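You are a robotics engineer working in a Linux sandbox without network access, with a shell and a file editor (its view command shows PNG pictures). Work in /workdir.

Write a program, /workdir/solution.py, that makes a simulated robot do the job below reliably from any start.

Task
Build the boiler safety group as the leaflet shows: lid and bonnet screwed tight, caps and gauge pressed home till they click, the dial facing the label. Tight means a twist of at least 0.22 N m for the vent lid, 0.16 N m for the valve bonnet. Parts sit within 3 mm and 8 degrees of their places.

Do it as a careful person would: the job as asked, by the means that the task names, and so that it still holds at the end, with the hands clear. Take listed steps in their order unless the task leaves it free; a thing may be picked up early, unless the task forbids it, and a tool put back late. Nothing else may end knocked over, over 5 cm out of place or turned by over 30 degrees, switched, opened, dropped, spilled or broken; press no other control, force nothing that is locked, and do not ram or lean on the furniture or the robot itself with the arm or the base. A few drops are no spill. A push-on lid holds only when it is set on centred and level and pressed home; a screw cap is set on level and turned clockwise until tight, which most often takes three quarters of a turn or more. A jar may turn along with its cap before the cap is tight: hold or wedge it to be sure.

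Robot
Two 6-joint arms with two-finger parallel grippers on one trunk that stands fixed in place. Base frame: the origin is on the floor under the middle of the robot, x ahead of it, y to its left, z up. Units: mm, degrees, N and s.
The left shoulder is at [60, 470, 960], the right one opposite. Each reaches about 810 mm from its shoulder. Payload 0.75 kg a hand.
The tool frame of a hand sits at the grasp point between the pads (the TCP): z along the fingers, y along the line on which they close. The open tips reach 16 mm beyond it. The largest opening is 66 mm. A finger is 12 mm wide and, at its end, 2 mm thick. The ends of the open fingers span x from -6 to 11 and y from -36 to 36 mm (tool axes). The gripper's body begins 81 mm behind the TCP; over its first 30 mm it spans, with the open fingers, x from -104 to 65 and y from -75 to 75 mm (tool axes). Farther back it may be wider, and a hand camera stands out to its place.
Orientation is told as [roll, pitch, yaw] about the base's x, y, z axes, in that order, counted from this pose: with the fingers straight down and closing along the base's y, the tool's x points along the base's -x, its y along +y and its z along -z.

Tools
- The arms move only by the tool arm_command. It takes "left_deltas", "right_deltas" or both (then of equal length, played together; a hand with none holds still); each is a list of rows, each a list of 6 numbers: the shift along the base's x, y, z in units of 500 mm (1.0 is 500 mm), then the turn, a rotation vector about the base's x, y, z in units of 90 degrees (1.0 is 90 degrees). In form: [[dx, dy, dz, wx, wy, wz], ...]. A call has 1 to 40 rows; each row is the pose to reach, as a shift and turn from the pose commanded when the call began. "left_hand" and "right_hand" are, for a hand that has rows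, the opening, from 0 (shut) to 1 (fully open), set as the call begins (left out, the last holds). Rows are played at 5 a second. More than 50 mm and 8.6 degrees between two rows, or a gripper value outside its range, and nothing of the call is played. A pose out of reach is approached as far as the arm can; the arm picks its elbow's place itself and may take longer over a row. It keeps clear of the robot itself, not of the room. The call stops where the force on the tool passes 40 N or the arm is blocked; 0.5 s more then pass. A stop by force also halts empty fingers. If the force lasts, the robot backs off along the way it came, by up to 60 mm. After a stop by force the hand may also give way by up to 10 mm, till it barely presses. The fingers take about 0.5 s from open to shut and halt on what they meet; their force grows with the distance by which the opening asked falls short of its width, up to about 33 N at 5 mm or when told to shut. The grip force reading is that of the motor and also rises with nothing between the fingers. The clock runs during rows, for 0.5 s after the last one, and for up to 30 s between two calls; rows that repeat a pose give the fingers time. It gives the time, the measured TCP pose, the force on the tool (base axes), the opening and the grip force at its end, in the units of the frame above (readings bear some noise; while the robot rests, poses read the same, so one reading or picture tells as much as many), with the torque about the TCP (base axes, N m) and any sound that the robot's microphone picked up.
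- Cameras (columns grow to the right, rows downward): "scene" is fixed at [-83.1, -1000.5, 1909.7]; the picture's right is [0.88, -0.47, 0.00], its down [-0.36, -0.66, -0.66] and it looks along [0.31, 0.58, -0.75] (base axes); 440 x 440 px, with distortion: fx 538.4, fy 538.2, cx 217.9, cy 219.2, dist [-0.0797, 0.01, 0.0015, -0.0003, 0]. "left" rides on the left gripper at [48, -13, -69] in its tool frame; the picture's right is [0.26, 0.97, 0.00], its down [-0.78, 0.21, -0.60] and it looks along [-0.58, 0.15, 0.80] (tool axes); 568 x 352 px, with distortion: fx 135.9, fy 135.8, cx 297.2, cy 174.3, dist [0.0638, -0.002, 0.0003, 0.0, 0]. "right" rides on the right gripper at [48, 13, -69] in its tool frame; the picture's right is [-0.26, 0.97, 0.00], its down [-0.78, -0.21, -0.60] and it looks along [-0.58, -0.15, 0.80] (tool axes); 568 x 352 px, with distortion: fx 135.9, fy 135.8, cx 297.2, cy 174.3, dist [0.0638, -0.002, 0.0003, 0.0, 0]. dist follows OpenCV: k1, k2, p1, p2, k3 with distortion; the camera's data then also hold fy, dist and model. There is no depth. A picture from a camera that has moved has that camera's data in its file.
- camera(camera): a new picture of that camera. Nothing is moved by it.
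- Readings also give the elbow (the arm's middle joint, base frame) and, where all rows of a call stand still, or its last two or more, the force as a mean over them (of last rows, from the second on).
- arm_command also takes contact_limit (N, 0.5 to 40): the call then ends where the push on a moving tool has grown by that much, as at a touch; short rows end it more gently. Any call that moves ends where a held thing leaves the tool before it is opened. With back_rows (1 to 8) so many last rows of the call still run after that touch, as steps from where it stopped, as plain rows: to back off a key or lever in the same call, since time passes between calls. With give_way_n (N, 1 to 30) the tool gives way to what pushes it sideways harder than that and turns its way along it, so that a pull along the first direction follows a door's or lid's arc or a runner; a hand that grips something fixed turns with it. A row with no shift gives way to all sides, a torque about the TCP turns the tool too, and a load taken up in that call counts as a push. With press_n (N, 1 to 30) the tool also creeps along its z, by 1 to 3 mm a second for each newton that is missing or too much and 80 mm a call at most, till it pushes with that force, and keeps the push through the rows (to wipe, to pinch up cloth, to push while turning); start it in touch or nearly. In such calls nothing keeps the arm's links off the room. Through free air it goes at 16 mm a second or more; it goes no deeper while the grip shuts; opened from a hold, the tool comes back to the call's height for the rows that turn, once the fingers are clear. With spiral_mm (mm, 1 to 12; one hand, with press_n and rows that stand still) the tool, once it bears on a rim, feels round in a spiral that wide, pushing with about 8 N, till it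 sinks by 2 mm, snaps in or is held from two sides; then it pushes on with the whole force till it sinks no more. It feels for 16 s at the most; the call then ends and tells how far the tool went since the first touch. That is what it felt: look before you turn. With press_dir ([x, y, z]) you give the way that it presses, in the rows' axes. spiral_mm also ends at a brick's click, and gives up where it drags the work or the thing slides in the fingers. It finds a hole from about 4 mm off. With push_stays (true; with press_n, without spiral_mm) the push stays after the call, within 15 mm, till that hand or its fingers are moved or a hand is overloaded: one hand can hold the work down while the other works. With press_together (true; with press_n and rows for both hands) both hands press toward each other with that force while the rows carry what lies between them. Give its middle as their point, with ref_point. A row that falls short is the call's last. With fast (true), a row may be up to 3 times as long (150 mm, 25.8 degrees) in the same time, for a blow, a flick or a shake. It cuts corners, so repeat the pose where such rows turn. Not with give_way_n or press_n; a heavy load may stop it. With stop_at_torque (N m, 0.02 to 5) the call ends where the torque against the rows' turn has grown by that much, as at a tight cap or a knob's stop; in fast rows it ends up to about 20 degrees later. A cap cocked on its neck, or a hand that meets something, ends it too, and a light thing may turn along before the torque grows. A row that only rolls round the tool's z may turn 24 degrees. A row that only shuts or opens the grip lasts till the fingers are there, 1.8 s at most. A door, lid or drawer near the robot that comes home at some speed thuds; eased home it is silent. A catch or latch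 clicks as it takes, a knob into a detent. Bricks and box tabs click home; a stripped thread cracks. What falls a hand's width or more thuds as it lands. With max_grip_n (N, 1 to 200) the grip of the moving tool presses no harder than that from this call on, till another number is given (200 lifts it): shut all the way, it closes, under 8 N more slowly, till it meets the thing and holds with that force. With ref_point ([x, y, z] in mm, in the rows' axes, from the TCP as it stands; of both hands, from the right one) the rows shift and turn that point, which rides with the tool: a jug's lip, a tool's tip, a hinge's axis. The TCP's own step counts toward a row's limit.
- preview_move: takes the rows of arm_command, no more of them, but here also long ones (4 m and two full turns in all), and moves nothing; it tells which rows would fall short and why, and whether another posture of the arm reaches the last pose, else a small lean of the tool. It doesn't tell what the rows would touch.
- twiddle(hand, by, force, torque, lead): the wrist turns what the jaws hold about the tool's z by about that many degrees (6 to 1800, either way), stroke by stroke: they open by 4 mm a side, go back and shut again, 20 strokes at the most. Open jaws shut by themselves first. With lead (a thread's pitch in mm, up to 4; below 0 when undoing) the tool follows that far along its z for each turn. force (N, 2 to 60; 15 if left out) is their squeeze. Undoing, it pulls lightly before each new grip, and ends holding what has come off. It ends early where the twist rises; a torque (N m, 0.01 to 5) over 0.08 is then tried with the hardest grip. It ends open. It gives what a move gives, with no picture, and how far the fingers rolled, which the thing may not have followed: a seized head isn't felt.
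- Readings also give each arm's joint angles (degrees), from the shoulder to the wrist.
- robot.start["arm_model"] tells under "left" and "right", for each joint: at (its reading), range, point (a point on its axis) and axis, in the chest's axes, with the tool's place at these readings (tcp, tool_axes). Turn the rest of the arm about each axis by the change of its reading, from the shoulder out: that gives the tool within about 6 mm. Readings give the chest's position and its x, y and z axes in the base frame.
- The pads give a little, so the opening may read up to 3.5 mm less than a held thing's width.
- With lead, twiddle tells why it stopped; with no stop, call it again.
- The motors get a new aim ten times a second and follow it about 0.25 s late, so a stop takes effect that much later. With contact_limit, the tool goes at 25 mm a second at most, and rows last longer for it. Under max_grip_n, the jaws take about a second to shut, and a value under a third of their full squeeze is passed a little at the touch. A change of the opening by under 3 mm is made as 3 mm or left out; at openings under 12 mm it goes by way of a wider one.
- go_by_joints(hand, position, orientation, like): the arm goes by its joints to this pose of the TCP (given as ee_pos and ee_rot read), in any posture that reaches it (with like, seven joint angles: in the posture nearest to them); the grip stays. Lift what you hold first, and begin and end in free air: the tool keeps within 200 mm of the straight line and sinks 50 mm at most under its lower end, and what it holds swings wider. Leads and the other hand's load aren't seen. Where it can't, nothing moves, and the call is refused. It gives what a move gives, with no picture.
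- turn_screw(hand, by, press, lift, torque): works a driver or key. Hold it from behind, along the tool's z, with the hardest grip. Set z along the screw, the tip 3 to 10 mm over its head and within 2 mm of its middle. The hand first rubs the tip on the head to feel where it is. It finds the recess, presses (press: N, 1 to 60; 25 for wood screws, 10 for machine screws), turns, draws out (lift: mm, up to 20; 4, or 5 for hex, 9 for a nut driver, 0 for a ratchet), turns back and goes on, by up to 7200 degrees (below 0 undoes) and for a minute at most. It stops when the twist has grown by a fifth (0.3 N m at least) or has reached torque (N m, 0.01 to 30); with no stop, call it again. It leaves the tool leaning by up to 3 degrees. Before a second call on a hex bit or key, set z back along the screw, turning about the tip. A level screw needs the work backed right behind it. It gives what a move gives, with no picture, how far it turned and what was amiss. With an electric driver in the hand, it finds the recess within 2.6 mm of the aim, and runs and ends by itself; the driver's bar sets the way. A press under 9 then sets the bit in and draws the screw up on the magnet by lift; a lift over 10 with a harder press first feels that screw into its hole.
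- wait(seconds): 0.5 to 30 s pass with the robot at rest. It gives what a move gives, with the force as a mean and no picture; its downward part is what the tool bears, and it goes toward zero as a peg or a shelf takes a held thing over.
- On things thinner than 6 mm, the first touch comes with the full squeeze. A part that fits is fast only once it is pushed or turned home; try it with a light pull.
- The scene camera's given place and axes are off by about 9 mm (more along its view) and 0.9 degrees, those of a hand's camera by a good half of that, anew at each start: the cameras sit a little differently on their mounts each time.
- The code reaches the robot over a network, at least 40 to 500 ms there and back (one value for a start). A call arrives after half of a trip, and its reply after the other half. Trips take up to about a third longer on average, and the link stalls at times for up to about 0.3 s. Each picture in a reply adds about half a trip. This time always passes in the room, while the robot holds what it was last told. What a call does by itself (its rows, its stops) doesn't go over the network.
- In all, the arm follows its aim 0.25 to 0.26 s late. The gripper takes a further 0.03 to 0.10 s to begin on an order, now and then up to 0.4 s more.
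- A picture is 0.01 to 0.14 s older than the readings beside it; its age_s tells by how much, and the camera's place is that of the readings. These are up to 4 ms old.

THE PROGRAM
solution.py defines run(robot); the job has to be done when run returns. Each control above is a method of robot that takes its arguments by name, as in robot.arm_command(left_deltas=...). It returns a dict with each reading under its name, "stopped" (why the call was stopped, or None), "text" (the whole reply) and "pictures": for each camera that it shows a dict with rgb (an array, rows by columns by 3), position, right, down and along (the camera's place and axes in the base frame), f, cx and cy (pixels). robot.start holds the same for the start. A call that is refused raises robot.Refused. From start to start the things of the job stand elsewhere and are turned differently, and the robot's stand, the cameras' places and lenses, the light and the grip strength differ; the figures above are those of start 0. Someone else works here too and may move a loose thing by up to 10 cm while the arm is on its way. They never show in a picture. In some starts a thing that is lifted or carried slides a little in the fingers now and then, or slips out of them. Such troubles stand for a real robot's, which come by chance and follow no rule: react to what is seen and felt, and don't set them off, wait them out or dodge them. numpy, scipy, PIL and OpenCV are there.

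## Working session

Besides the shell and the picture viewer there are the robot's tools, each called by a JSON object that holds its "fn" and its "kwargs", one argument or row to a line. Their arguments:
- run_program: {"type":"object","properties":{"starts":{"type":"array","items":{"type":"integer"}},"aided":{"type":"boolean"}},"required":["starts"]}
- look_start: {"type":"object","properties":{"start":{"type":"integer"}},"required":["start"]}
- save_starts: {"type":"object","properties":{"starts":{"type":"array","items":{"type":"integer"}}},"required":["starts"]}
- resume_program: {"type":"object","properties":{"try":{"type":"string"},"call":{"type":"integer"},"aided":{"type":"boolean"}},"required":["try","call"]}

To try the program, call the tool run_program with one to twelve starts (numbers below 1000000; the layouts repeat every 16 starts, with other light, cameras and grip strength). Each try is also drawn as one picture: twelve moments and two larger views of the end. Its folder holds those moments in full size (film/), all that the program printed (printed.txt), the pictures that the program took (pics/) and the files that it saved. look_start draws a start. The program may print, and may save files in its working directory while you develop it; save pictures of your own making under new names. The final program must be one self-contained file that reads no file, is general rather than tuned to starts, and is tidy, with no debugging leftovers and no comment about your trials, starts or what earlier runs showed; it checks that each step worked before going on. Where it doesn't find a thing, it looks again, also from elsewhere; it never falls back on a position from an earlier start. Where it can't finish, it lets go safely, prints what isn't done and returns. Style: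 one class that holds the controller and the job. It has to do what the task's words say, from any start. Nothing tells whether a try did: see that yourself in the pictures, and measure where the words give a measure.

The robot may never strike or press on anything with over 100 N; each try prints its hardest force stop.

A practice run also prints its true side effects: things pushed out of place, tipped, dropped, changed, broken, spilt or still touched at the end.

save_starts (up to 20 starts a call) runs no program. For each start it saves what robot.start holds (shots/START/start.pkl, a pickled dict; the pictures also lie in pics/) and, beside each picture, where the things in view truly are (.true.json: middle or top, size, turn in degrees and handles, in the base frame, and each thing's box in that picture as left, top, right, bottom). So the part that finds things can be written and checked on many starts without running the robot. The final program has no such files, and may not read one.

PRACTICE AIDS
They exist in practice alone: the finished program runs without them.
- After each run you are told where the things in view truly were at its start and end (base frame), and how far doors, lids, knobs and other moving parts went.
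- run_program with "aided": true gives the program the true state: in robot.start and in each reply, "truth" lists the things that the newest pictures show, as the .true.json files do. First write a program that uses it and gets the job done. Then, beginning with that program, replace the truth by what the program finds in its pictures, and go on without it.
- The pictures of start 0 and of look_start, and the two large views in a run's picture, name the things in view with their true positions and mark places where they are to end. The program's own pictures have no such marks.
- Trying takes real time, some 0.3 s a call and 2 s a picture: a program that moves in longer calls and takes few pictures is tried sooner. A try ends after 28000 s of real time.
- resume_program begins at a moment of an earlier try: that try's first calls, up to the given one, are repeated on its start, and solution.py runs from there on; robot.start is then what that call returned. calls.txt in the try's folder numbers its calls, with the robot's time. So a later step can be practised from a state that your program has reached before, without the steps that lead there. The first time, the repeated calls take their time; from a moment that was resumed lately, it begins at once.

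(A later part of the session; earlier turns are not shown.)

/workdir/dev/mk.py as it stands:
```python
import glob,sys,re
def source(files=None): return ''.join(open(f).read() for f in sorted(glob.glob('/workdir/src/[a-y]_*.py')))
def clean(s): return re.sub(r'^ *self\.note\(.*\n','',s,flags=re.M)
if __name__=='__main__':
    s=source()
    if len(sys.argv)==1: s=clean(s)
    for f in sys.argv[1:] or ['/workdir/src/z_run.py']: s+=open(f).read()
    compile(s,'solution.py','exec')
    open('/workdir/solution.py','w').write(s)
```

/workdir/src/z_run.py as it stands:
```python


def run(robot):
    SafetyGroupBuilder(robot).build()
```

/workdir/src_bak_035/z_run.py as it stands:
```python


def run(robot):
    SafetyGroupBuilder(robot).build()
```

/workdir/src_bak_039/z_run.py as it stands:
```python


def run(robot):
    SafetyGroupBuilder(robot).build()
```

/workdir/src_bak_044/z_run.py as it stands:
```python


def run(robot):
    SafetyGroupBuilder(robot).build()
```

```bash
cd /workdir/dev; python mk.py; cd ..; awk 'length>120' solution.py | head; grep -n "note(\|truth" solution.py; wc solution.py; sed -n 1,700p solution.py
```

```text
 1822 11918 99197 solution.py
"""Builds the boiler safety group with two arms and their hand cameras.

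Units are mm, degrees and N. Poses are 4 x 4 matrices. The work frame has its origin on the kit board under the
middle of the stand, x away from the label, y toward the vent and z up.
"""
from types import SimpleNamespace as Item

import cv2
import numpy as np
from scipy.optimize import linear_sum_assignment
from scipy.spatial.distance import cdist
from scipy.spatial.transform import Rotation

X, Y, Z = np.eye(3)


# ---------------------------------------------------------------------------------------------------- poses

def unit(v):
    return v / np.maximum(np.linalg.norm(v, axis=-1, keepdims=True), 1e-12)


def pose(place=(0, 0, 0), axes=np.eye(3)):
    place, axes = np.asarray(place, float), np.asarray(axes, float)
    out = np.zeros(np.broadcast_shapes(place.shape[:-1], axes.shape[:-2]) + (4, 4))
    out[..., :3, :3], out[..., :3, 3], out[..., 3, 3] = axes, place, 1
    return out


def turn(vector):
    """Rotation matrices of rotation vectors."""
    vector = np.array(vector, float)
    return Rotation.from_rotvec(vector.reshape(-1, 3), degrees=True).as_matrix().reshape(vector.shape + (3,))


def spin(axis, angle):
    """The pose that is turned about the x, y or z axis (0, 1, 2)."""
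    angle = np.radians(angle)
    i, j = (axis + 1) % 3, (axis + 2) % 3
    out = pose(np.zeros(np.shape(angle) + (3,)))
    out[..., i, i] = out[..., j, j] = np.cos(angle)
    out[..., j, i], out[..., i, j] = np.sin(angle), -np.sin(angle)
    return out


def rise(height):
    return pose(np.multiply.outer(height, Z))


def invert(frame):
    axes = frame[..., :3, :3].swapaxes(-1, -2)
    return pose(-(axes @ frame[..., :3, 3:])[..., 0], axes)


def carry(frame, points):
    return points @ frame[..., :3, :3].swapaxes(-1, -2) + (frame[..., None, :3, 3] if np.ndim(points) > 1
                                                           else frame[..., :3, 3])


def nudge(frame, step):
    """Shifts a pose by step[:3] and turns it about its origin by step[3:]."""
    step = np.asarray(step, float)
    return pose(frame[..., :3, 3] + step[..., :3], turn(step[..., 3:]) @ frame[..., :3, :3])


def gap(goal, start):
    """The step that nudges start onto goal."""
    rotation = goal[..., :3, :3] @ start[..., :3, :3].swapaxes(-1, -2)
    vector = Rotation.from_matrix(rotation.reshape(-1, 3, 3)).as_rotvec(degrees=True)
    return np.concatenate([goal[..., :3, 3] - start[..., :3, 3], vector.reshape(rotation.shape[:-1])], -1)


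def angle_between(a, b):
    return np.degrees(np.arccos(np.clip(np.sum(unit(a) * unit(b), -1), -1, 1)))


def swing(a, b):
    """The shortest rotation vector that takes direction a to direction b."""
    return unit(np.cross(a, b) + 1e-9 * X) * angle_between(a, b)[..., None]


def heading(v):
    return np.degrees(np.arctan2(v[..., 1], v[..., 0]))


def wrap(angle):
    return (angle + 180) % 360 - 180


def mesh(*ranges):
    """All combinations of the given values, one per row."""
    return np.stack(np.meshgrid(*ranges, indexing='ij'), -1).reshape(-1, len(ranges)).astype(float)


def aim(place, azimuth, lean):
    """A tool pose whose fingers point down, leaning toward the azimuth, with the camera on the low side."""
    return pose(place) @ spin(2, azimuth) @ spin(1, 180 - np.asarray(lean, float))


# ------------------------------------------------------------------------------------------------------ arms

SHOULDERS = {'left': np.array([60., 470, 960]), 'right': np.array([60., -470, 960])}
UPPER_ARM, ELBOW_BEND, FOREARM, HAND_LENGTH = 305.7, 11.3, 299.95, 199.8
JOINT_LOW = np.array([-150., -60, 31, -120, 6, -165])
JOINT_HIGH = np.array([150., 69.5, 150, 120, 115, 165])
JOINT_STIFFNESS = np.array([2.5, 4.9, 4.5, 1., 2.4, .7])
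MAX_OPENING = 66.


def links(q, stretch=(0, 0)):
    """The frames of the six joints and of the tool, seen from the shoulder."""
    q, stretch = np.moveaxis(np.asarray(q, float), -1, 0), np.moveaxis(np.asarray(stretch, float), -1, 0)
    waist = spin(2, q[0])
    shoulder = waist @ spin(1, q[1] + ELBOW_BEND)
    elbow = shoulder @ rise(UPPER_ARM + stretch[0]) @ spin(1, q[2] - ELBOW_BEND)
    forearm = elbow @ rise(FOREARM + stretch[1]) @ spin(2, q[3])
    wrist = forearm @ spin(1, q[4])
    flange = wrist @ spin(2, q[5])
    return waist, shoulder, elbow, forearm, wrist, flange, flange @ rise(HAND_LENGTH)


def joints_for(tool, stretch=(0, 0), least_bend=0):
    """Inverse of links, with the elbow up and the wrist bent down. What is out of reach is pulled in level."""
    upper, fore = UPPER_ARM + stretch[0], FOREARM + stretch[1]
    wrist = tool[..., :3, 3] - HAND_LENGTH * tool[..., :3, 2]
    cosine = (np.sum(wrist ** 2, -1) - upper ** 2 - fore ** 2) / (2 * upper * fore)
    cosine = np.clip(cosine, -1, np.cos(np.radians(least_bend)))
    bend, span = np.arccos(cosine), np.sqrt(upper ** 2 + fore ** 2 + 2 * upper * fore * cosine)
    lean = np.arccos(np.clip(wrist[..., 2] / span, -1, 1)) - np.arctan2(fore * np.sin(bend), upper + fore * cosine)
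    waist, lean, bend = heading(wrist), np.degrees(lean), np.degrees(bend)
    rest = spin(1, -lean - bend) @ spin(2, -waist) @ tool
    return np.stack([waist, lean - ELBOW_BEND, bend + ELBOW_BEND, heading(rest[..., :3, 2]),
                     angle_between(rest[..., :3, 2], Z), heading(rest[..., 2, :3] * [-1, 1, 1])], -1)


def joint_room(q):
    """Degrees left to the nearest joint limit."""
    return np.minimum(q - JOINT_LOW, JOINT_HIGH - q).min(-1)


def joint_torques(q, force, place):
    """Torques (N m) at the joints of a force that acts at a place seen from the shoulder."""
    return np.stack([np.sum(frame[..., :3, axis] * np.cross(place - frame[..., :3, 3], force), -1) / 1000
                     for frame, axis in zip(links(q), (2, 1, 1, 2, 1, 2))], -1)


def joint_sag(q):
    """Degrees by which the joints hang under their command."""
    frames = links(q)
    hand = joint_torques(q, -8.8 * Z, carry(frames[5], 75 * Z))
    forearm = joint_torques(q, -7.4 * Z, carry(frames[2], 150 * Z)) * [1, 1, 1, 0, 0, 0]
    upper = joint_torques(q, -7.8 * Z, carry(frames[1], 215 * Z)) * [1, 1, 0, 0, 0, 0]
    return (hand + forearm + upper) * [0, .14, .13, 1., .38, 0]


def joint_play(q):
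    """Degrees by which friction holds each moving joint behind its command."""
    return np.array([.13, .1, .25, .2, .25, .08]) + abs(joint_sag(q)) * [0, .62, 0, 0, 0, 0]


# An arm's errors: joint zeros (6), shoulder place and turn (6), link lengths (2), tool place and turn (6).
ARM_ERROR_SPREAD = np.array([1, .6, .6, 2.5, 1.8, 3, 5, 4, 2, .25, .25, .25, 1.2, 1.2, .7, .7, .7, .2, .2, .2])


def arm_frames(side, errors, layout):
    """The shoulder in the work frame and the true tool in the read one. The layout is the stand's x, y, z, yaw."""
    work = pose(layout[..., :3]) @ spin(2, layout[..., 3])
    return invert(work) @ nudge(pose(SHOULDERS[side]), errors[..., 6:12]), nudge(np.eye(4), errors[..., 14:])


def true_tool(side, q, errors, layout):
    shoulder, tool = arm_frames(side, errors, layout)
    return shoulder @ links(q + errors[..., :6], errors[..., 12:14])[-1] @ tool


# ---------------------------------------------------------------------------------------------------- things

def log_colour(rgb):
    """Log brightness, a red-to-green and a blue-to-yellow balance."""
    red, green, blue = np.moveaxis(np.log(np.maximum(np.asarray(rgb, np.float32), 0) + 8), -1, 0)
    return np.stack([green, red - green + .55 * (blue - green), blue - green], -1)


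def board_colour(tones):
    """The commonest log colour among pixels that ought to show the board. It serves as the white balance."""
    guess = np.median(tones, 0)
    for width in (2, 1.5, 1, 1):
        near = np.all(abs(tones - guess) < width * np.array([.3, .03, .06]), 1)
        guess = np.median(tones[near], 0) if near.any() else guess
    return guess


# Log colour of each material against the board's, and its spread.
COLOURS = {
    'wood': ((-.08, 0, 0), (.16, .025, .035)), 'bench': ((-.37, -.175, .17), (.18, .025, .035)),
    'plate': ((-.65, -.065, .37), (.25, .025, .04)), 'rim': ((-1.14, -.02, .22), (.2, .04, .06)),
    'brass': ((-.3, -.15, -.36), (.7, .06, .16)), 'white': ((0, 0, .22), (.22, .025, .04)),
    'black': ((-1, .01, .2), (.28, .035, .08)), 'red': ((-.8, .68, .14), (.35, .16, .09)),
    'fibre': ((-.65, .5, .08), (.2, .12, .06)), 'steel': ((-.35, .01, .19), (.3, .025, .045)),
    'oak': ((-.45, .05, -.09), (.3, .03, .06)), 'finger': ((-1.6, 0, .22), (.4, .07, .1)),
    'room': ((-.2, 0, .2), (.8, .08, .12))}
MATERIAL = {name: k for k, name in enumerate(COLOURS)}
COLOUR_MEAN, COLOUR_SPREAD = np.array(list(COLOURS.values())).swapaxes(0, 1)
COLOUR_STEP = COLOUR_MEAN[:, None] - COLOUR_MEAN
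CONTRAST = COLOUR_STEP / (COLOUR_SPREAD[:, None] ** 2 + COLOUR_SPREAD ** 2)
CONTRAST /= np.sum(CONTRAST * COLOUR_STEP, -1, keepdims=True) + 1e-9


def disc(material, radius, low, high, at=(0, 0, 0), axis=2, bore=0, exact=True):
    """A cylinder along an axis. Only the edges of exact solids are measured against."""
    axes = np.roll(np.eye(3), 2 - axis, 1)
    return Item(material=MATERIAL[material], pose=pose(at + axes[:, 2] * (low + high) / 2, axes), round=True,
                half=np.array([radius, radius, (high - low) / 2]), bore=bore, exact=exact)


def block(material, low, high, exact=True):
    return Item(material=MATERIAL[material], pose=pose(np.add(low, high) / 2), round=False,
                half=np.subtract(high, low) / 2, bore=0, exact=exact)


BENCH_EDGE, BENCH_TOP, PLATE_TOP = -166., -12., 12.
WORKSPACE = np.array([[-200, -560], [235, 560]])
VENT, SOCKET, VALVE = 75 * Y, 0 * Y, -75 * Y
BOARD = Item(name='board', pose=np.eye(4), solids=[
    block('wood', (-120, -370, BENCH_TOP), (180, 370, 0)),
    block('bench', (BENCH_EDGE, -900, -40), (600, 900, BENCH_TOP), exact=False),
    block('oak', (86.3, 176.3, 0), (134.2, 224.2, 18)), block('oak', (-70, 279, 0), (-10, 285, 8), exact=False),
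    block('oak', (-70, 295, 0), (-10, 301, 8), exact=False), disc('oak', 3.4, 0, 13, (-40, -200, 0), exact=False),
    disc('oak', 15, 0, 2.5, (40, -290, 0), bore=11, exact=False)])
STAND = Item(name='stand', pose=np.eye(4), solids=[
    block('plate', (-55, -120, 11.1), (55, 120, 11.5)), block('rim', (-55, -120, 0), (55, 120, 11.1), exact=False),
    block('white', (-51.7, -55.3, 11.3), (-38.3, 55.3, 12.3)), disc('brass', 17, 11, 31, exact=False),
    block('brass', (-14.95, -83.5, 30.7), (14.95, 83.2, 54.1)), disc('brass', 11.8, 54, 71.7, SOCKET, bore=5.2),
    disc('brass', 24.8, 54.1, 87.9, VENT, bore=17.5), disc('brass', 20.6, 87.5, 99.9, VENT, bore=17.5),
    disc('brass', 18.85, 50.1, 77.6, VALVE, bore=11.3), disc('brass', 14.9, 77, 89.6, VALVE, bore=11.3),
    disc('brass', 15, -120, -80, (0, 0, 63), 1, exact=False)])

# A finger in the tool frame, y counted from its pad: sections of z, x from, x to, y from, y to.
FINGER = np.array([[16, -2.6, 7.4, 0, 1.5], [-17, -14, 14.2, 3, 14.7], [-35, -20.5, 17, 5, 31],
                   [-50, -25.5, 29, 6, 26], [-85, -38, 12, 8, 44]])
HAND_BODY = [block('finger', (-27, -78, -112), (35, 78, -79)), block('finger', (35, -30, -100), (70, 30, -62)),
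             block('finger', (-114, -32, -147), (0, 32, -88)), block('finger', (-42, -36, -300), (42, 36, -110))]
FINGER_CORNERS = np.array([[7.4, .4, 16.1], [-2.4, .1, 15.8], [-24.5, 6.2, -47.1], [14.2, 14.7, -16.7]])


# ---------------------------------------------------------------------------------------------------- seeing

def project(view, points, camera=None):
    """Pixels of points; a camera pose other than the view's own may be given."""
    local = carry(invert(view.camera if camera is None else camera), points)
    depth = np.maximum(local[..., 2], 1e-3)
    x, y = local[..., 0] / depth, local[..., 1] / depth
    k1, k2, p1, p2, k3 = view.distortion
    r2 = np.minimum(x * x + y * y, 9)
    gain = 1 + r2 * (k1 + r2 * (k2 + r2 * k3))
    return np.stack([x * gain + 2 * p1 * x * y + p2 * (r2 + 2 * x * x),
                     y * gain + p1 * (r2 + 2 * y * y) + 2 * p2 * x * y], -1) * view.focal + view.centre


def sight_lines(view, pixels):
    """Directions of pixels in the camera's axes."""
    lens = np.array([[view.focal[0], 0, view.centre[0]], [0, view.focal[1], view.centre[1]], [0, 0, 1]])
    flat = cv2.undistortPointsIter(pixels.reshape(-1, 1, 2), lens, view.distortion, None, None, (3, 50, 1e-8))
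    return np.c_[flat[:, 0], np.ones(len(flat))]


def sample(image, pixels, method=cv2.INTER_LINEAR, outside=None):
    """The image at rows by columns of pixels."""
    border = dict(borderMode=cv2.BORDER_REPLICATE) if outside is None else dict(borderValue=outside)
    return cv2.remap(image, np.clip(pixels, -999, 9999).astype(np.float32), None, method, **border)


def cast(bodies, origin, directions):
    """How far each ray runs to the first solid, that solid's material and the number of its body."""
    solids = [(solid, body.pose @ solid.pose, k) for k, body in enumerate(bodies) for solid in body.solids]
    back = invert(np.array([frame for _, frame, _ in solids]))
    half = np.array([solid.half for solid, _, _ in solids])[:, None]
    is_round, bore = (np.array([getattr(solid, key) for solid, _, _ in solids])[:, None] for key in ('round', 'bore'))
    start = carry(back, np.reshape(origin, (-1, 3)))
    way = np.reshape(directions, (-1, 3)) @ back[:, :3, :3].swapaxes(1, 2)
    way = np.where(abs(way) < 1e-7, 1e-7, way)
    one, other = (-half - start) / way, (half - start) / way
    low, high = np.minimum(one, other), np.maximum(one, other)
    a, b, c = (u[..., 0] * v[..., 0] + u[..., 1] * v[..., 1] for u, v in ((way, way), (start, way), (start, start)))
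    outer, inner = (np.sqrt(np.maximum(b * b - a * (c - radius ** 2), 0)) for radius in (half[..., 0], bore))
    near = np.maximum(np.where(is_round, (-b - outer) / a, np.maximum(low[..., 0], low[..., 1])), low[..., 2])
    far = np.minimum(np.where(is_round, (outer - b) / a, np.minimum(high[..., 0], high[..., 1])), high[..., 2])
    near = np.where(abs(near * a + b) < inner, (inner - b) / a, near)
    reach = np.where((near < far) & (near > 0), near, np.inf)
    first, reach = reach.argmin(0), reach.min(0)
    hit = np.isfinite(reach)
    return (reach, np.where(hit, np.array([solid.material for solid, _, _ in solids])[first], MATERIAL['room']),
            np.where(hit, np.array([k for _, _, k in solids])[first], -1))


def outline(solid, eye, spacing):
    """Points on a solid's silhouette, its direction there and a way out of the solid, in the solid's frame."""
    half, lines, pieces = solid.half, [], []
    if solid.round:
        count = int(np.clip(2 * np.pi * half[0] / spacing, 12, 70))
        angles = (np.arange(count) + .5) * 2 * np.pi / count
        ring = np.c_[np.cos(angles), np.sin(angles), np.zeros(count)]
        for end in (-1, 1):
            seen = end * eye[2] > half[2]
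            out = ring[(ring @ eye > half[0]) != seen]
< truncated lines 307-431 >
...ont[0]), front[0], -back[0]]
            rate = faces.astype(np.float32) @ ways.T + 1e-9
            reach = (limits - faces @ start).astype(np.float32)[:, None] / rate
            hit |= np.where(rate < 0, reach, 0).max(0) < np.where(rate > 0, reach, 1e9).min(0)
    return hit


def finger_edges(view, opening):
    """The sharp edges of both fingers, for a view whose camera is given in the tool frame."""
    pieces = []
    for side in (-1, 1):
        corners = (FINGER_CORNERS + Y * opening / 2) * [1, side, 1]
        for a, b, count in ((0, 1, 3), (1, 2, 24), (0, 3, 16)):
            points = np.linspace(corners[a], corners[b], count + 2)[1:-1]
            pieces.append((points, np.tile(corners[b] - corners[a], (count, 1)), points - corners.mean(0)))
    edges = edge_points(view, *map(np.vstack, zip(*pieces)))
    edges.inside, edges.outside = (np.full(len(edges.point), MATERIAL[name]) for name in ('finger', 'room'))
    return edges


def camera_mount(views, drawn):
    """Where the camera truly sits in the tool frame, from how it sees the fingers."""
    views = [Item(**dict(vars(view), camera=drawn, hidden=0 * view.hidden)) for view in views]
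    shifts = mesh(*[np.arange(-18, 18.1, 1.5)] * 3)
    score = -np.sum(shifts ** 2, 1) / 3000
    for view in views[:3]:
        edges = subset(finger_edges(view, view.opening), slice(None, None, 2))
        pixels = project(view, edges.point - shifts[:, None])
        light = cv2.GaussianBlur(log_colour(view.rgb)[..., 0], (0, 0), 1.2)
        rise_across = sample(light, pixels + 3 * edges.across) - sample(light, pixels - 3 * edges.across)
        score += np.clip(rise_across, -.3, 1).mean(1)

    def measure(mount, radius):
        found = []
        for view in views:
            view.camera = mount
            edges = finger_edges(view, view.opening)
            found.append((-edge_motion(edges, mount[:3, 3]), *find_edges(view, edges, radius)))
        return map(np.concatenate, zip(*found))
    return align(nudge(drawn, np.r_[shifts[score.argmax()], 0, 0, 0]), variance(5, .2), measure, (6, 4, 3, 2, 2)).pose


def variance(shift, angle):
    """The covariance of a pose from the spread of its shift and of its turn."""
    return np.diag(np.r_[np.ones(3) * shift, np.ones(3) * angle] ** 2)


def hinged(spread, axes, lever):
    """A covariance that is told in other axes and about a pivot; the lever leads from there to the pose."""
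    change = np.kron(np.eye(2), axes)
    change[:3, 3:] = np.radians(np.cross(axes.T, lever).T)
    return change @ spread @ change.T


def material_odds(view):
    """For each pixel, the likelihood of each material."""
    tone = log_colour(cv2.GaussianBlur(view.rgb, (0, 0), .6)) - view.balance
    tone[..., 1] += (view.rgb[..., 0] > 249) * np.clip(-tone[..., 1], 0, .12)
    odds = [(1 + np.sum(((tone - mean) / spread) ** 2, -1) / 6) ** -4.5 / spread.prod()
            for mean, spread in zip(COLOUR_MEAN.astype(np.float32), COLOUR_SPREAD.astype(np.float32))]
    odds[MATERIAL['brass']] += np.float32(3000) * ((view.rgb[..., 0] > 247) & (view.rgb[..., 1] > 232))
    return dict(zip(COLOURS, odds))


def from_above(view, image, places, height):
    """An image of the view laid onto a level grid of places, and where that grid is in sight."""
    points = np.concatenate([places, np.full(places.shape[:-1] + (1,), height)], -1)
    pixels = project(view, points)
    local = carry(invert(view.camera), points)
    seen = (sample(view.hidden, pixels, cv2.INTER_NEAREST, 1) == 0) & (local[..., 2] > 0)
    return sample(image, pixels) * seen, seen


def find_stand(view):
    """The stand's x, y and yaw in the frame of a view's camera pose, and how well it matches there."""
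    xs, ys = np.arange(-420, 420, 6.), np.arange(-600, 600, 6.)
    odds = material_odds(view)
    total = sum(odds.values())
    maps = {name: from_above(view, odds[name] / total, mesh(xs, ys).reshape(len(xs), -1, 2), 8)[0]
            for name in ('plate', 'wood', 'brass')}
    best = (0, None)
    for yaw in range(-60, 61, 5):
        x, y = abs(mesh(*[np.arange(-180, 181, 6.)] * 2) @ spin(2, yaw)[:2, :2]).T.reshape(2, 61, 61)
        plate, bar, near = (x < 55) & (y < 120), (x < 25) & (y < 95), (x < 100) & (y < 165)
        patterns = {'plate': plate & ~bar, 'wood': near & ~plate, 'brass': plate}
        shares = [cv2.filter2D(maps[name], -1, pattern / pattern.sum(), borderType=cv2.BORDER_CONSTANT)
                  for name, pattern in patterns.items()]
        score = shares[0] * shares[1] * np.minimum(shares[2] * 8, 1)
        i, j = np.unravel_index(score.argmax(), score.shape)
        best = max(best, (score[i, j], (xs[i], ys[j], yaw)), key=lambda pair: pair[0])
    return best[1], best[0]


# ----------------------------------------------------------------------------------------------------- parts

# Places on the pads (in the tool frame) that may meet a part, and how much each is disliked.
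PAD_SPOTS = np.array([[2.4, 0, 0, 0], [2.4, 0, 6, .7], [2.4, 0, 10.5, 2], [2.4, 0, 14, 5], [5.5, 0, 14.3, 6],
                      [-.7, 0, 14.3, 6]])


def touches(solid, points):
    """Which sets of points reach into a solid."""
    local = abs(carry(invert(solid.pose), points))
    if solid.round:
        local[..., :2] = np.hypot(local[..., :1], local[..., 1:2])
    return np.all(local < solid.half, -1).any(-1)


def grips_on(holds, solids):
    """Every pose of a part in the tool frame. A hold is a frame whose y is the closing line, a width and a cost."""
    pitch, spot = mesh(np.arange(-180, 180, 5), range(len(PAD_SPOTS))).T
    spots, rows = PAD_SPOTS[spot.astype(int)], []
    for frame, width, cost in holds:
        tools = frame @ aim(0 * Z, 0, pitch) @ pose(-spots[:, :3])
        fingers = carry(tools, finger_points(width + 5, -40))
        free = ~np.any([touches(solid, fingers) for solid in solids], 0)
        rows.append((invert(tools[free]), np.full(free.sum(), width), cost + spots[free, 3]))
    poses, widths, costs = map(np.concatenate, zip(*rows))
    return Item(pose=poses, width=widths, cost=costs)


def corners(solid):
    """Points that span a solid."""
    ring = spin(2, np.arange(0, 360, 30.))[:, :3, 0] if solid.round else mesh([-1, 1], [-1, 1], [0])
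    return carry(solid.pose, np.vstack([ring - Z, ring + Z]) * solid.half)


def make_parts():
    """The kit's parts. Each has its origin in the middle of its lower end and its axis along z. Its area is that of
    its main colour from above, and its tilts are those at which it comes to rest."""
    def part(name, height, area, tilts, holds, solids, squeeze=200, round=True):
        hull = np.vstack([corners(solid) for solid in solids])
        return Item(name=name, height=height, area=area, tilts=tilts, solids=solids, hull=hull, round=round,
                    size=np.linalg.norm(hull - height / 2 * Z, axis=1).max(), squeeze=squeeze,
                    grips=grips_on(holds, solids), waist=(holds[0][0][2, 3], holds[0][1]),
                    pose=None, grip=None, seat=None, last_rest=None)

    def across(height, width, cost=0):
        return rise(height), width, cost

    def end_to_end(height):
        return rise(height / 2) @ spin(0, 90), height, 15
    return [
        part('float', 48, 1200, (0, 90), [across(23, 33.2), across(41, 11.6, 1)],
             [disc('white', 16.6, 1, 28), disc('white', 15.5, 0, 29.5), disc('white', 5.8, 29, 47),
              disc('white', 4.5, 29, 48)]),
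        part('fibre washer', 3, 550, (0,), [across(1.8, 50), across(4.2, 50, 10)],
             [disc('fibre', 25, 0, 3, bore=21.4)], squeeze=8),
        part('vent lid', 32, 2000, (0, 90, 154), [across(13, 50.2)],
             [disc('brass', 25.1, 0, 20.7), disc('brass', 23.5, 0, 22.3), disc('brass', 4.5, 19, 31),
              disc('brass', 3.5, 19, 32)]),
        part('vent cap', 15, 280, (0, 90), [across(8.5, 16.4)], [disc('black', 8.2, 0, 13.5), disc('black', 7, 0, 15)]),
        part('valve spindle', 60, 450, (0, 97), [across(48, 6)],
             [disc('brass', 10, 2, 4.8), disc('brass', 3, 4, 59.6), disc('black', 9.8, 0, 2)]),
        part('spring', 34, 450, (0, 90), [across(24, 14.6)], [disc('steel', 7.3, 1, 33)]),
        part('spring collar', 9, 300, (0, 90), [across(5, 18.8)], [disc('brass', 9.4, 0, 9)]),
        part('valve bonnet', 52, 1600, (0, 93),
             [across(30, 34.6), across(19, 34.6, 3), across(37, 34.6, 3), across(7, 37.4, 8), across(47, 14, 14),
              end_to_end(52)],
             [disc('black', 18.7, 0, 13.5), disc('black', 17.3, 13, 41.6), disc('black', 7, 40, 52)]),
        part('valve cap', 18, 800, (0, 90), [across(10, 30.2)], [disc('red', 15.1, 0, 16.3), disc('red', 13.5, 0, 18)]),
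        part('pressure gauge', 73, 1900, (0, 90, -90),
             [(pose((aside, 0, 48)) @ spin(0, roll + flip), 49.6, (roll / 20) ** 2 + 3 * abs(aside))
              for aside in (0, -5, 5) for roll in range(-70, 71, 10) for flip in (0, 180)]
             + [(rise(48) @ spin(2, side), 23.6, 0) for side in (-90, 90)]
             + [(rise(6.5) @ spin(2, roll), 10, 25) for roll in range(0, 360, 15)],
             [disc('black', 24.8, -9, 9, 48 * Z, 0), disc('black', 22.4, 0, 11.6, 48 * Z, 0),
              disc('steel', 25, -12, -9, 48 * Z, 0), block('brass', (-6.2, -6.2, 13.3), (6.2, 6.2, 25)),
              disc('brass', 5, .5, 13.3)], round=False)]


# The leaflet's order: each part's site, and the height of its foot at the mouth, when set on and when home.
STEPS = (('float', VENT, 100.5, 60, 60),
         ('fibre washer', VENT, 100.5, 88, 88),
         ('vent lid', VENT, 100.5, 95, 91),
         ('vent cap', VENT, 123, 116, 114),
         ('valve spindle', VALVE, 90, 66, 66),
         ('spring', VALVE, 126, 72, 72),
         ('spring collar', VALVE, 126, 106, 106),
         ('valve bonnet', VALVE, 126, 83, 78),
         ('valve cap', VALVE, 130, 122.5, 120.7),
         ('pressure gauge', SOCKET, 72, 62, 59))
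TWISTS = {'vent lid': .22, 'valve bonnet': .16}
CAPS = ('vent cap', 'valve cap')
PUSH_FITS = CAPS + ('pressure gauge',)
# Parts that would cock in the fingers if they were rubbed over a rim, and where a part is aimed on each try.
PLIANT = ('fibre washer', 'valve spindle', 'spring', 'spring collar')
PECKS = np.array([[0, 0, 0], [0, 0, 0], [0, 0, 0], [1, 0, 0], [-1, 0, 0], [0, 1, 0], [0, -1, 0],
                  [1.2, 1.2, 0], [-1.2, -1.2, 0], [1.2, -1.2, 0], [-1.2, 1.2, 0]])


# ------------------------------------------------------------------------------------------- room for the hand

MAP_CORNER, MAP_SHAPE, MAP_STEP = np.array([-430., -680]), (430, 680), 2.
# What the hands keep clear of: the things beside the board and, in the base frame, the robot's own platform.
NEIGHBOURS = Item(pose=np.eye(4), solids=[block('room', (100, 478, 0), (215, 680, 62))])
PLATFORM = block('room', (-200, -900, 0), (190, 900, 845))


def heights(bodies):
    """A map of the highest point above each place, with the leaflet as a slope behind the board."""
    places = MAP_CORNER + MAP_STEP * mesh(*map(np.arange, MAP_SHAPE)).reshape(*MAP_SHAPE, 2)
    top = np.float32(np.where(abs(places[..., 1] - 40) < 310, np.clip((places[..., 0] - 225) / .36, -60, 260), -60))
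    for body in bodies:
        for solid in body.solids:
            frame = body.pose @ solid.pose
            reach = abs(frame[:2, :3]) @ solid.half
            low, high = np.maximum((frame[:2, 3] + [-reach, reach] - MAP_CORNER) // MAP_STEP, 0).astype(int)
            window = np.s_[low[0]:high[0] + 2, low[1]:high[1] + 2]
            starts = np.insert(places[window], 2, 400, -1)
            if starts.size:
                depth = cast([Item(pose=body.pose, solids=[solid])], starts, -Z)[0]
                top[window] = np.maximum(top[window], 400 - depth.reshape(starts.shape[:2]))
    return top


def widened(top, margin):
    size = 2 * round(margin / MAP_STEP) + 1
    return cv2.dilate(top, cv2.getStructuringElement(cv2.MORPH_ELLIPSE, (size, size)))


def headroom(top, points):
    """How far the lowest of each set of points lies above the map."""
    cells = np.clip(np.rint((points[..., :2] - MAP_CORNER) / MAP_STEP).astype(int), 0, np.subtract(MAP_SHAPE, 1))
    return (points[..., 2] - top[cells[..., 0], cells[..., 1]]).min(-1)


def finger_points(opening, reach=-60):
    """Points on both fingers, up to the given z of the tool, for each of several openings."""
    z, share_x, share_y, side = mesh([z for z in (16, 11, 5, -2, -10, -18, -27, -37, -48, -60) if z >= reach],
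                                     [0, .33, .67, 1], [0, 1], [-1, 1]).T
    back, front, inner, outer = (np.interp(-z, -FINGER[:, 0], column) for column in FINGER.T[1:])
    points = np.c_[back + share_x * (front - back), side * (inner + share_y * (outer - inner)), z]
    return points + np.multiply.outer(np.asarray(opening) / 2, side[:, None] * Y)


def hand_points(sign):
    """Points on the rail, the camera, its housing and the wrist."""
    return np.vstack([mesh([-25, 4, 33], np.linspace(-76, 76, 11), [-81, -111]),
                      mesh([44, 68], np.array([-2, -26]) * sign, [-68, -92]),
                      mesh([-112, -92, -71, -50], [-28, -9, 9, 28], [-92, -118, -145]),
                      mesh([-40, 40], [-30, 0, 30], [-130, -160, -190, -220, -245])])


# --------------------------------------------------------------------------------------------- finding parts

def material_shares(view, known):
    """For each material, how surely each pixel shows it in front of the known bodies."""
    odds, eye = material_odds(view), view.camera[:3, 3]
    expected = cast(known, eye, view.arm.rays @ view.camera[:3, :3].T)[1].reshape(len(view.rgb) // 2, -1)
    behind = odds['wood'] + odds['bench']
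    for name, k in MATERIAL.items():
        behind += odds[name] * cv2.resize(cv2.dilate(np.float32(expected == k), np.ones((3, 3))), behind.shape[::-1])
    odds['black'] *= cv2.resize(np.float32(expected != MATERIAL['room']), behind.shape[::-1])
    names = ('brass', 'white', 'black', 'red', 'fibre', 'steel')
    rivals = 2 * behind + .15 * sum(odds[name] for name in names)
    return {MATERIAL[name]: odds[name] / (.85 * odds[name] + rivals) * (1 - view.hidden) for name in names}


def patches(view, material):
    """The middle and the area (square mm) of each patch of a material within the workspace."""
    _, _, stats, middles = cv2.connectedComponentsWithStats(np.uint8(view.shares[material] > .5))
    eye, local = view.camera[:3, 3], sight_lines(view, np.nan_to_num(middles))
    rays = local @ view.camera[:3, :3].T
    depth = (10 - eye[2]) / np.minimum(rays[:, 2], -1e-3)
    places = eye + depth[:, None] * rays
    areas = stats[:, cv2.CC_STAT_AREA] * depth ** 2 / view.focal.prod() / np.linalg.norm(local, axis=1)
    keep = np.all((places[:, :2] > WORKSPACE[0]) & (places[:, :2] < WORKSPACE[1]), 1) & (unit(rays)[:, 2] < -.5)
    keep &= (stats[:, cv2.CC_STAT_AREA] > 8) & ~np.all(places[:, :2] > (90, 465), 1)
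    return list(zip(places[keep], areas[keep]))
```

```bash
cd /workdir/src; cat e_find.py | sed -n 25,160p; cat l_find.py
```

```text
    keep &= (stats[:, cv2.CC_STAT_AREA] > 8) & ~np.all(places[:, :2] > (90, 465), 1)
    return list(zip(places[keep], areas[keep]))


def floor_at(places):
    """The height of the stand's plate, the washer's rails, the gauge's holder, the board or the bench."""
    x, y = places[..., 0], places[..., 1]
    return np.select([(abs(x) < 55) & (abs(y) < 120), (abs(x + 40) < 30) & (abs(y - 290) < 11),
                      (abs(x - 110) < 24) & (abs(y - 200) < 24), (abs(x - 30) < 150) & (abs(y) < 370)],
                     [PLATE_TOP, 8, 18, 0], BENCH_TOP)


def on_step(place, radius):
    """Whether the floor within a radius of a place is uneven."""
    around = place + radius * spin(2, np.arange(0, 360, 30.))[:, :3, 0]
    return np.ptp(floor_at(around)) > 1 or place[0] - radius < BENCH_EDGE


def silhouette_scores(view, part, frames, middles):
    """How well a part, turned about its middle as each frame says, covers its own colours at each of the middles."""
    eye, centre = view.camera[:3, 3], middles.mean(0)
    ahead = unit(centre - eye)
    right = unit(np.cross(ahead, Z + .01 * X))
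    step, axes = part.size / 17, np.array([np.cross(ahead, right), right])
    shifts = (middles - eye) @ axes.T / ((middles - eye) @ ahead)[:, None] * np.linalg.norm(centre - eye) / step
    spare = int(abs(shifts).max()) + 2
    window, inner = (centre + mesh(*[np.arange(-n, n + 1)] * 2).reshape(2 * n + 1, -1, 2) * step @ axes
                     for n in (22 + spare, 22))
    shares = {solid.material: sample(view.shares[solid.material], project(view, window), outside=0)
              for solid in part.solids if solid.exact}
    back = invert(pose(centre) @ frames)
    rays = (inner - eye).reshape(-1, 3) @ back[:, :3, :3].swapaxes(1, 2)
    origins = np.broadcast_to(carry(back, eye)[:, None], rays.shape)
    drawn = cast([Item(pose=np.eye(4), solids=[solid]) for solid in part.solids], origins, rays)[2].reshape(-1, 45, 45)
    materials = np.array([solid.material for solid in part.solids] + [-1])
    margin, scores = np.ones((2 * int(np.clip(3.5 / step, 2, 4)) + 1,) * 2), []
    for labels in drawn:
        inside = np.float32(labels >= 0)
        ring = cv2.dilate(inside, margin) - inside
        weight = inside / (1 + cv2.distanceTransform(np.uint8(inside), cv2.DIST_L2, 3).clip(1.5, 6)) ** 2
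        weight, ring = weight / weight.sum(), ring / ring.sum()
        score = sum(cv2.matchTemplate(share, weight * (materials[labels] == k) - ring, cv2.TM_CCORR)
                    for k, share in shares.items())
        scores.append(sample(score, shifts[None, :, ::-1] + spare)[0])
    return np.array(scores)


def recognise(views, part, place):
    """For each way in which a part may rest near a place, its best score and pose; the best of them first."""
    found, span = [], np.linspace(-1, 1, 23) * (.5 * part.size + 8)
    slanted = (30,) if part.height < 20 else tuple(tilt + more for tilt in part.tilts[1:3] for more in (-10, 10))
    for tilt in part.tilts + slanted * int(on_step(place, part.size)):
        yaws = np.arange(0, 360 if tilt or not part.round else 1, 10.)
        frames = spin(2, yaws) @ spin(1, tilt) @ rise(-part.height / 2)
        middles = mesh(place[0] + span, place[1] + span, np.arange(-9, 12.1, 3))
        doubt = .005 * abs(middles[:, 2]) + .015 * (tilt != 0) + .02 * (tilt not in part.tilts)
        middles[:, 2] += floor_at(middles) - carry(frames[0], part.hull)[:, 2].min()
        scores = np.mean([silhouette_scores(view, part, frames, middles) for view in views], 0) - doubt
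        i, j = np.unravel_index(scores.argmax(), scores.shape)
        found.append((scores[i, j], pose(middles[j]) @ frames[i]))
    return sorted(found, key=lambda pair: -pair[0])


def clear_views(views, place, radius, others):
    """The views that show a place with nothing else in the way, the nearest and steepest first."""
    def clear(view):
        eye = view.camera[:3, 3]
        reach, _, body = cast(others, eye, place - eye)
        free = body[0] < 0 or reach[0] > 1 + radius / np.linalg.norm(place - eye)
        return (free and unit(place - eye)[2] < -.45
                and in_sight(view, place + mesh([-radius, radius], [-radius, radius], [0])).all())
    return sorted(filter(clear, views), key=lambda view: np.sum((view.camera[:3, 3] - place) ** 2 * [2, 2, 1]))


def candidates(views, part, others):
    """Scores and poses of everything in the pictures that might be the part, the best first."""
    places, found = [], []
    spots = [(np.linalg.norm(place - view.camera[:3, 3]), place) for view in views
             for place, area in patches(view, part.solids[0].material) if .3 < area / part.area < 3]
    for _, place in sorted(spots, key=lambda pair: pair[0]):
        if all(np.linalg.norm(place - other) > .5 * part.size + 10 for other in places):
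            shown = clear_views(views, place, .6 * part.size, others)[:3]
            if shown:
                places.append(place)
                for score, frame in recognise(shown, part, place):
                    middle = carry(frame, part.height / 2 * Z)
                    if cast(others, middle * [1, 1, 0] + 200 * Z, -Z)[0][0] > 199 - max(floor_at(middle), 0):
                        found.append((score - .1 * (len(shown) < 2), frame))
    return sorted(found, key=lambda pair: -pair[0])


def fit_body(body, views, world, spread, radii=(5, 3, 2)):
    """Moves a body till its edges fit the pictures. The spread is that of a turn about its origin."""
    def measure(frame, radius):
        body.pose, found = frame, []
        for k, view in enumerate(views):
            edges = contour(view, body, world, 1.5)
            swelling, aiming = np.full(len(edges.point), .3), np.kron(np.eye(len(views))[k], .3 * edges.across)
            found.append((np.c_[edge_motion(edges, frame[:3, 3]), swelling, aiming], *find_edges(view, edges, radius)))
        return map(np.concatenate, zip(*found))
    fit = align(body.pose, spread, measure, radii)
    body.pose = fit.pose
    return fit


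def hollowness(view, part):
    """Whether a view shows a cap's foot or its top, and how much darker than its edge that end is in the middle."""
    foot = (view.camera[:3, 3] - middle_of(part)) @ part.pose[:3, 2] < 0
    circle = spin(2, np.arange(0, 360, 15.))[:, :3, 0] * part.solids[0].half[0]
    rings = np.array([share * circle + (0 if foot else part.height) * Z for share in (.1, .25, .7)])
    light = np.median(log_colour(sample(view.rgb, project(view, carry(part.pose, rings))))[..., 0], 1)
    return foot, light[2] - light[:2].mean()


def middle_of(part):
    return carry(part.pose, part.height / 2 * Z)


def overlap(one, other):
    """Whether the middle of either part lies straight above or below the other part."""
    return any(np.isfinite(cast([a], middle_of(b) + 200 * Z, -Z)[0][0]) for a, b in ((one, other), (other, one)))


def lowest_of(part):
    return carry(part.pose, part.hull)[:, 2].min()



    # ------------------------------------------------------------------------------------------- finding parts

    def others(self, part):
        return [body for body in self.world()[1:] if body is not part]

    def coloured(self, views):
        for view in views:
            if view.shares is None:
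                view.shares = material_shares(view, self.world()[:2] + self.fitted())
        return views

    def nearest_arm(self, place):
        return min(self.arms, key=lambda arm: np.linalg.norm(place - self.shoulder(arm)))

    def spot(self, parts, views, mistakes=()):
        """Takes rough poses of the parts from the pictures, but none that has proved wrong. The places are shared
        out among all loose parts so that the matches are best in all; an earlier match counts as a fair one."""
        loose = [part for part in self.parts.values() if part.seat is None]
        fixed, claims = [self.stand] + self.fitted(), []
        for k, part in enumerate(loose):
            if part.name in (wanted.name for wanted in parts):
                matches = [(score, frame) for score, frame in candidates(self.coloured(views), part, fixed)
                           if all(np.linalg.norm(carry(frame, part.height / 2 * Z) - place) > 20 for place in mistakes)]
            else:
                matches = [(.42, part.pose)] * (part.pose is not None)
            claims += [Item(**dict(vars(part), score=score, pose=frame, number=k)) for score, frame in matches]
        places, best = [], {}
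        for claim in sorted((claim for claim in claims if claim.score > .25), key=lambda claim: -claim.score):
            place = next((k for k, first in enumerate(places) if overlap(claim, first)), len(places))
            places += [claim] * (place == len(places))
            best.setdefault((claim.number, place), claim)
        worth = np.zeros((len(loose), len(places)))
        for pair, claim in best.items():
            worth[pair] = claim.score - .2
        shared = [best[pair] for pair in zip(*linear_sum_assignment(worth, maximize=True)) if pair in best]
        for part in loose:
            part.pose = None
        for claim in shared:
            loose[claim.number].pose = claim.pose

    def search(self, part, near, mistakes):
        """Looks over the bench for a part, starting from the given place."""
        places = np.vstack([near * [1, 1, 0], mesh([-110, 20, 140], [-430, -290, -150, 0, 150, 290, 430], [0])])
        for turned in (0, 50):
            for place in sorted(places, key=lambda place: np.linalg.norm(place - near)):
                arm = self.nearest_arm(place)
                self.spot([part], [self.look_at(arm, place, 250, turned * arm.sign)], mistakes)
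                if part.pose is not None:
                    return
        raise Trouble(f'the {part.name} is nowhere to be seen')

    def refine(self, part, views):
        """Fits a resting part to the pictures, both level on the floor and free, and tells how well it matches."""
        start, middle, found = part.pose, middle_of(part), []
        tilt = angle_between(start[:3, 2], Z)
        lever, tries = start[:3, 3] - middle, []
        for rest in {abs(rest) for rest in part.tilts + (180,) if abs(abs(rest) - tilt) < 12}:
            axes = turn(unit(np.cross(Z, start[:3, 2]) + 1e-9 * X) * (rest - tilt)) @ start[:3, :3]
            part.pose = pose(middle, axes) @ rise(-part.height / 2)
            level = rise(floor_at(middle) - lowest_of(part)) @ part.pose
            tries.append((level, variance([2.5, 2.5, .3], [.7, .7, 5]), 0))
        if len(views) > 1 or not tries or abs(tries[0][0][2, 3] - start[2, 3]) > 2 or abs(rest - tilt) > 3:
            spread = variance(3, 7) if len(views) > 1 else variance([2, 2, .7], [1.5, 1.5, 3])
            tries.append((start, spread, .05 if on_step(middle, part.size) else .12))
        for part.pose, spread, doubt in tries:
            fit = fit_body(part, views, self.world(), hinged(spread, np.eye(3), lever), (5, 4, 3, 2, 2))
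            frame, middles = pose(-middle_of(part)) @ part.pose, middle_of(part) + mesh([-.5, .5], [-.5, .5], [0])
            covers = [silhouette_scores(view, part, frame[None], middles).max() for view in self.coloured(views)]
            found.append(((np.mean(covers) + fit.support - doubt) / 2, part.pose))
        score, part.pose = max(found, key=lambda pair: pair[0])
        return score

    def tell_ends(self, part, views):
        """A cap's outline hardly tells which end is open, so look into one of them."""
        place, axis = middle_of(part), part.pose[:3, 2]
        if abs(axis[2]) < .6:
            arm = self.nearest_arm(place)
            turned = wrap(2 * (heading(axis) - self.outward(arm, place))) / 2
            views = [self.look_at(arm, place, 150, turned + aside, 50) for aside in (-15, 15)]
            self.refine(part, views)
        foot, depth = np.mean([hollowness(view, part) for view in views], 0)
        self.note('ends', part, [hollowness(view, part) for view in views], views=views)
        if (foot > .5) != (depth > .2):
            part.pose = part.pose @ rise(part.height) @ spin(1, 180)

    def find(self, part):
        """Measures a loose part's pose from close by: from two sides, or from three where the floor is uneven."""
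        mistakes, place = [], 0 * Z
        for _ in range(6):
            if part.pose is None:
                self.search(part, place, mistakes)
            place = middle_of(part)
            sides = ((-40, 25), (40, 25), (0, 55 if place[0] > -60 else -5))[:2 + on_step(place, part.size)]
            views = [self.look_at(self.nearest_arm(place), place, 150, *side) for side in sides]
            found = [(self.refine(part, views), part.pose)]
            for _, part.pose in candidates(views, part, self.others(part))[:4]:
                found.append((self.refine(part, views), part.pose))
            score, part.pose = max(found, key=lambda pair: pair[0])
            self.note('find', part, [round(s, 2) for s, _ in found], views=views)
            if score > .38 and np.linalg.norm(middle_of(part) - place) < 30:
                if part.name in CAPS:
                    self.tell_ends(part, views)
                return
            mistakes.append(place)
            self.spot([part], views[-1:], mistakes)
        raise Trouble(f'the {part.name} could not be made out')
```

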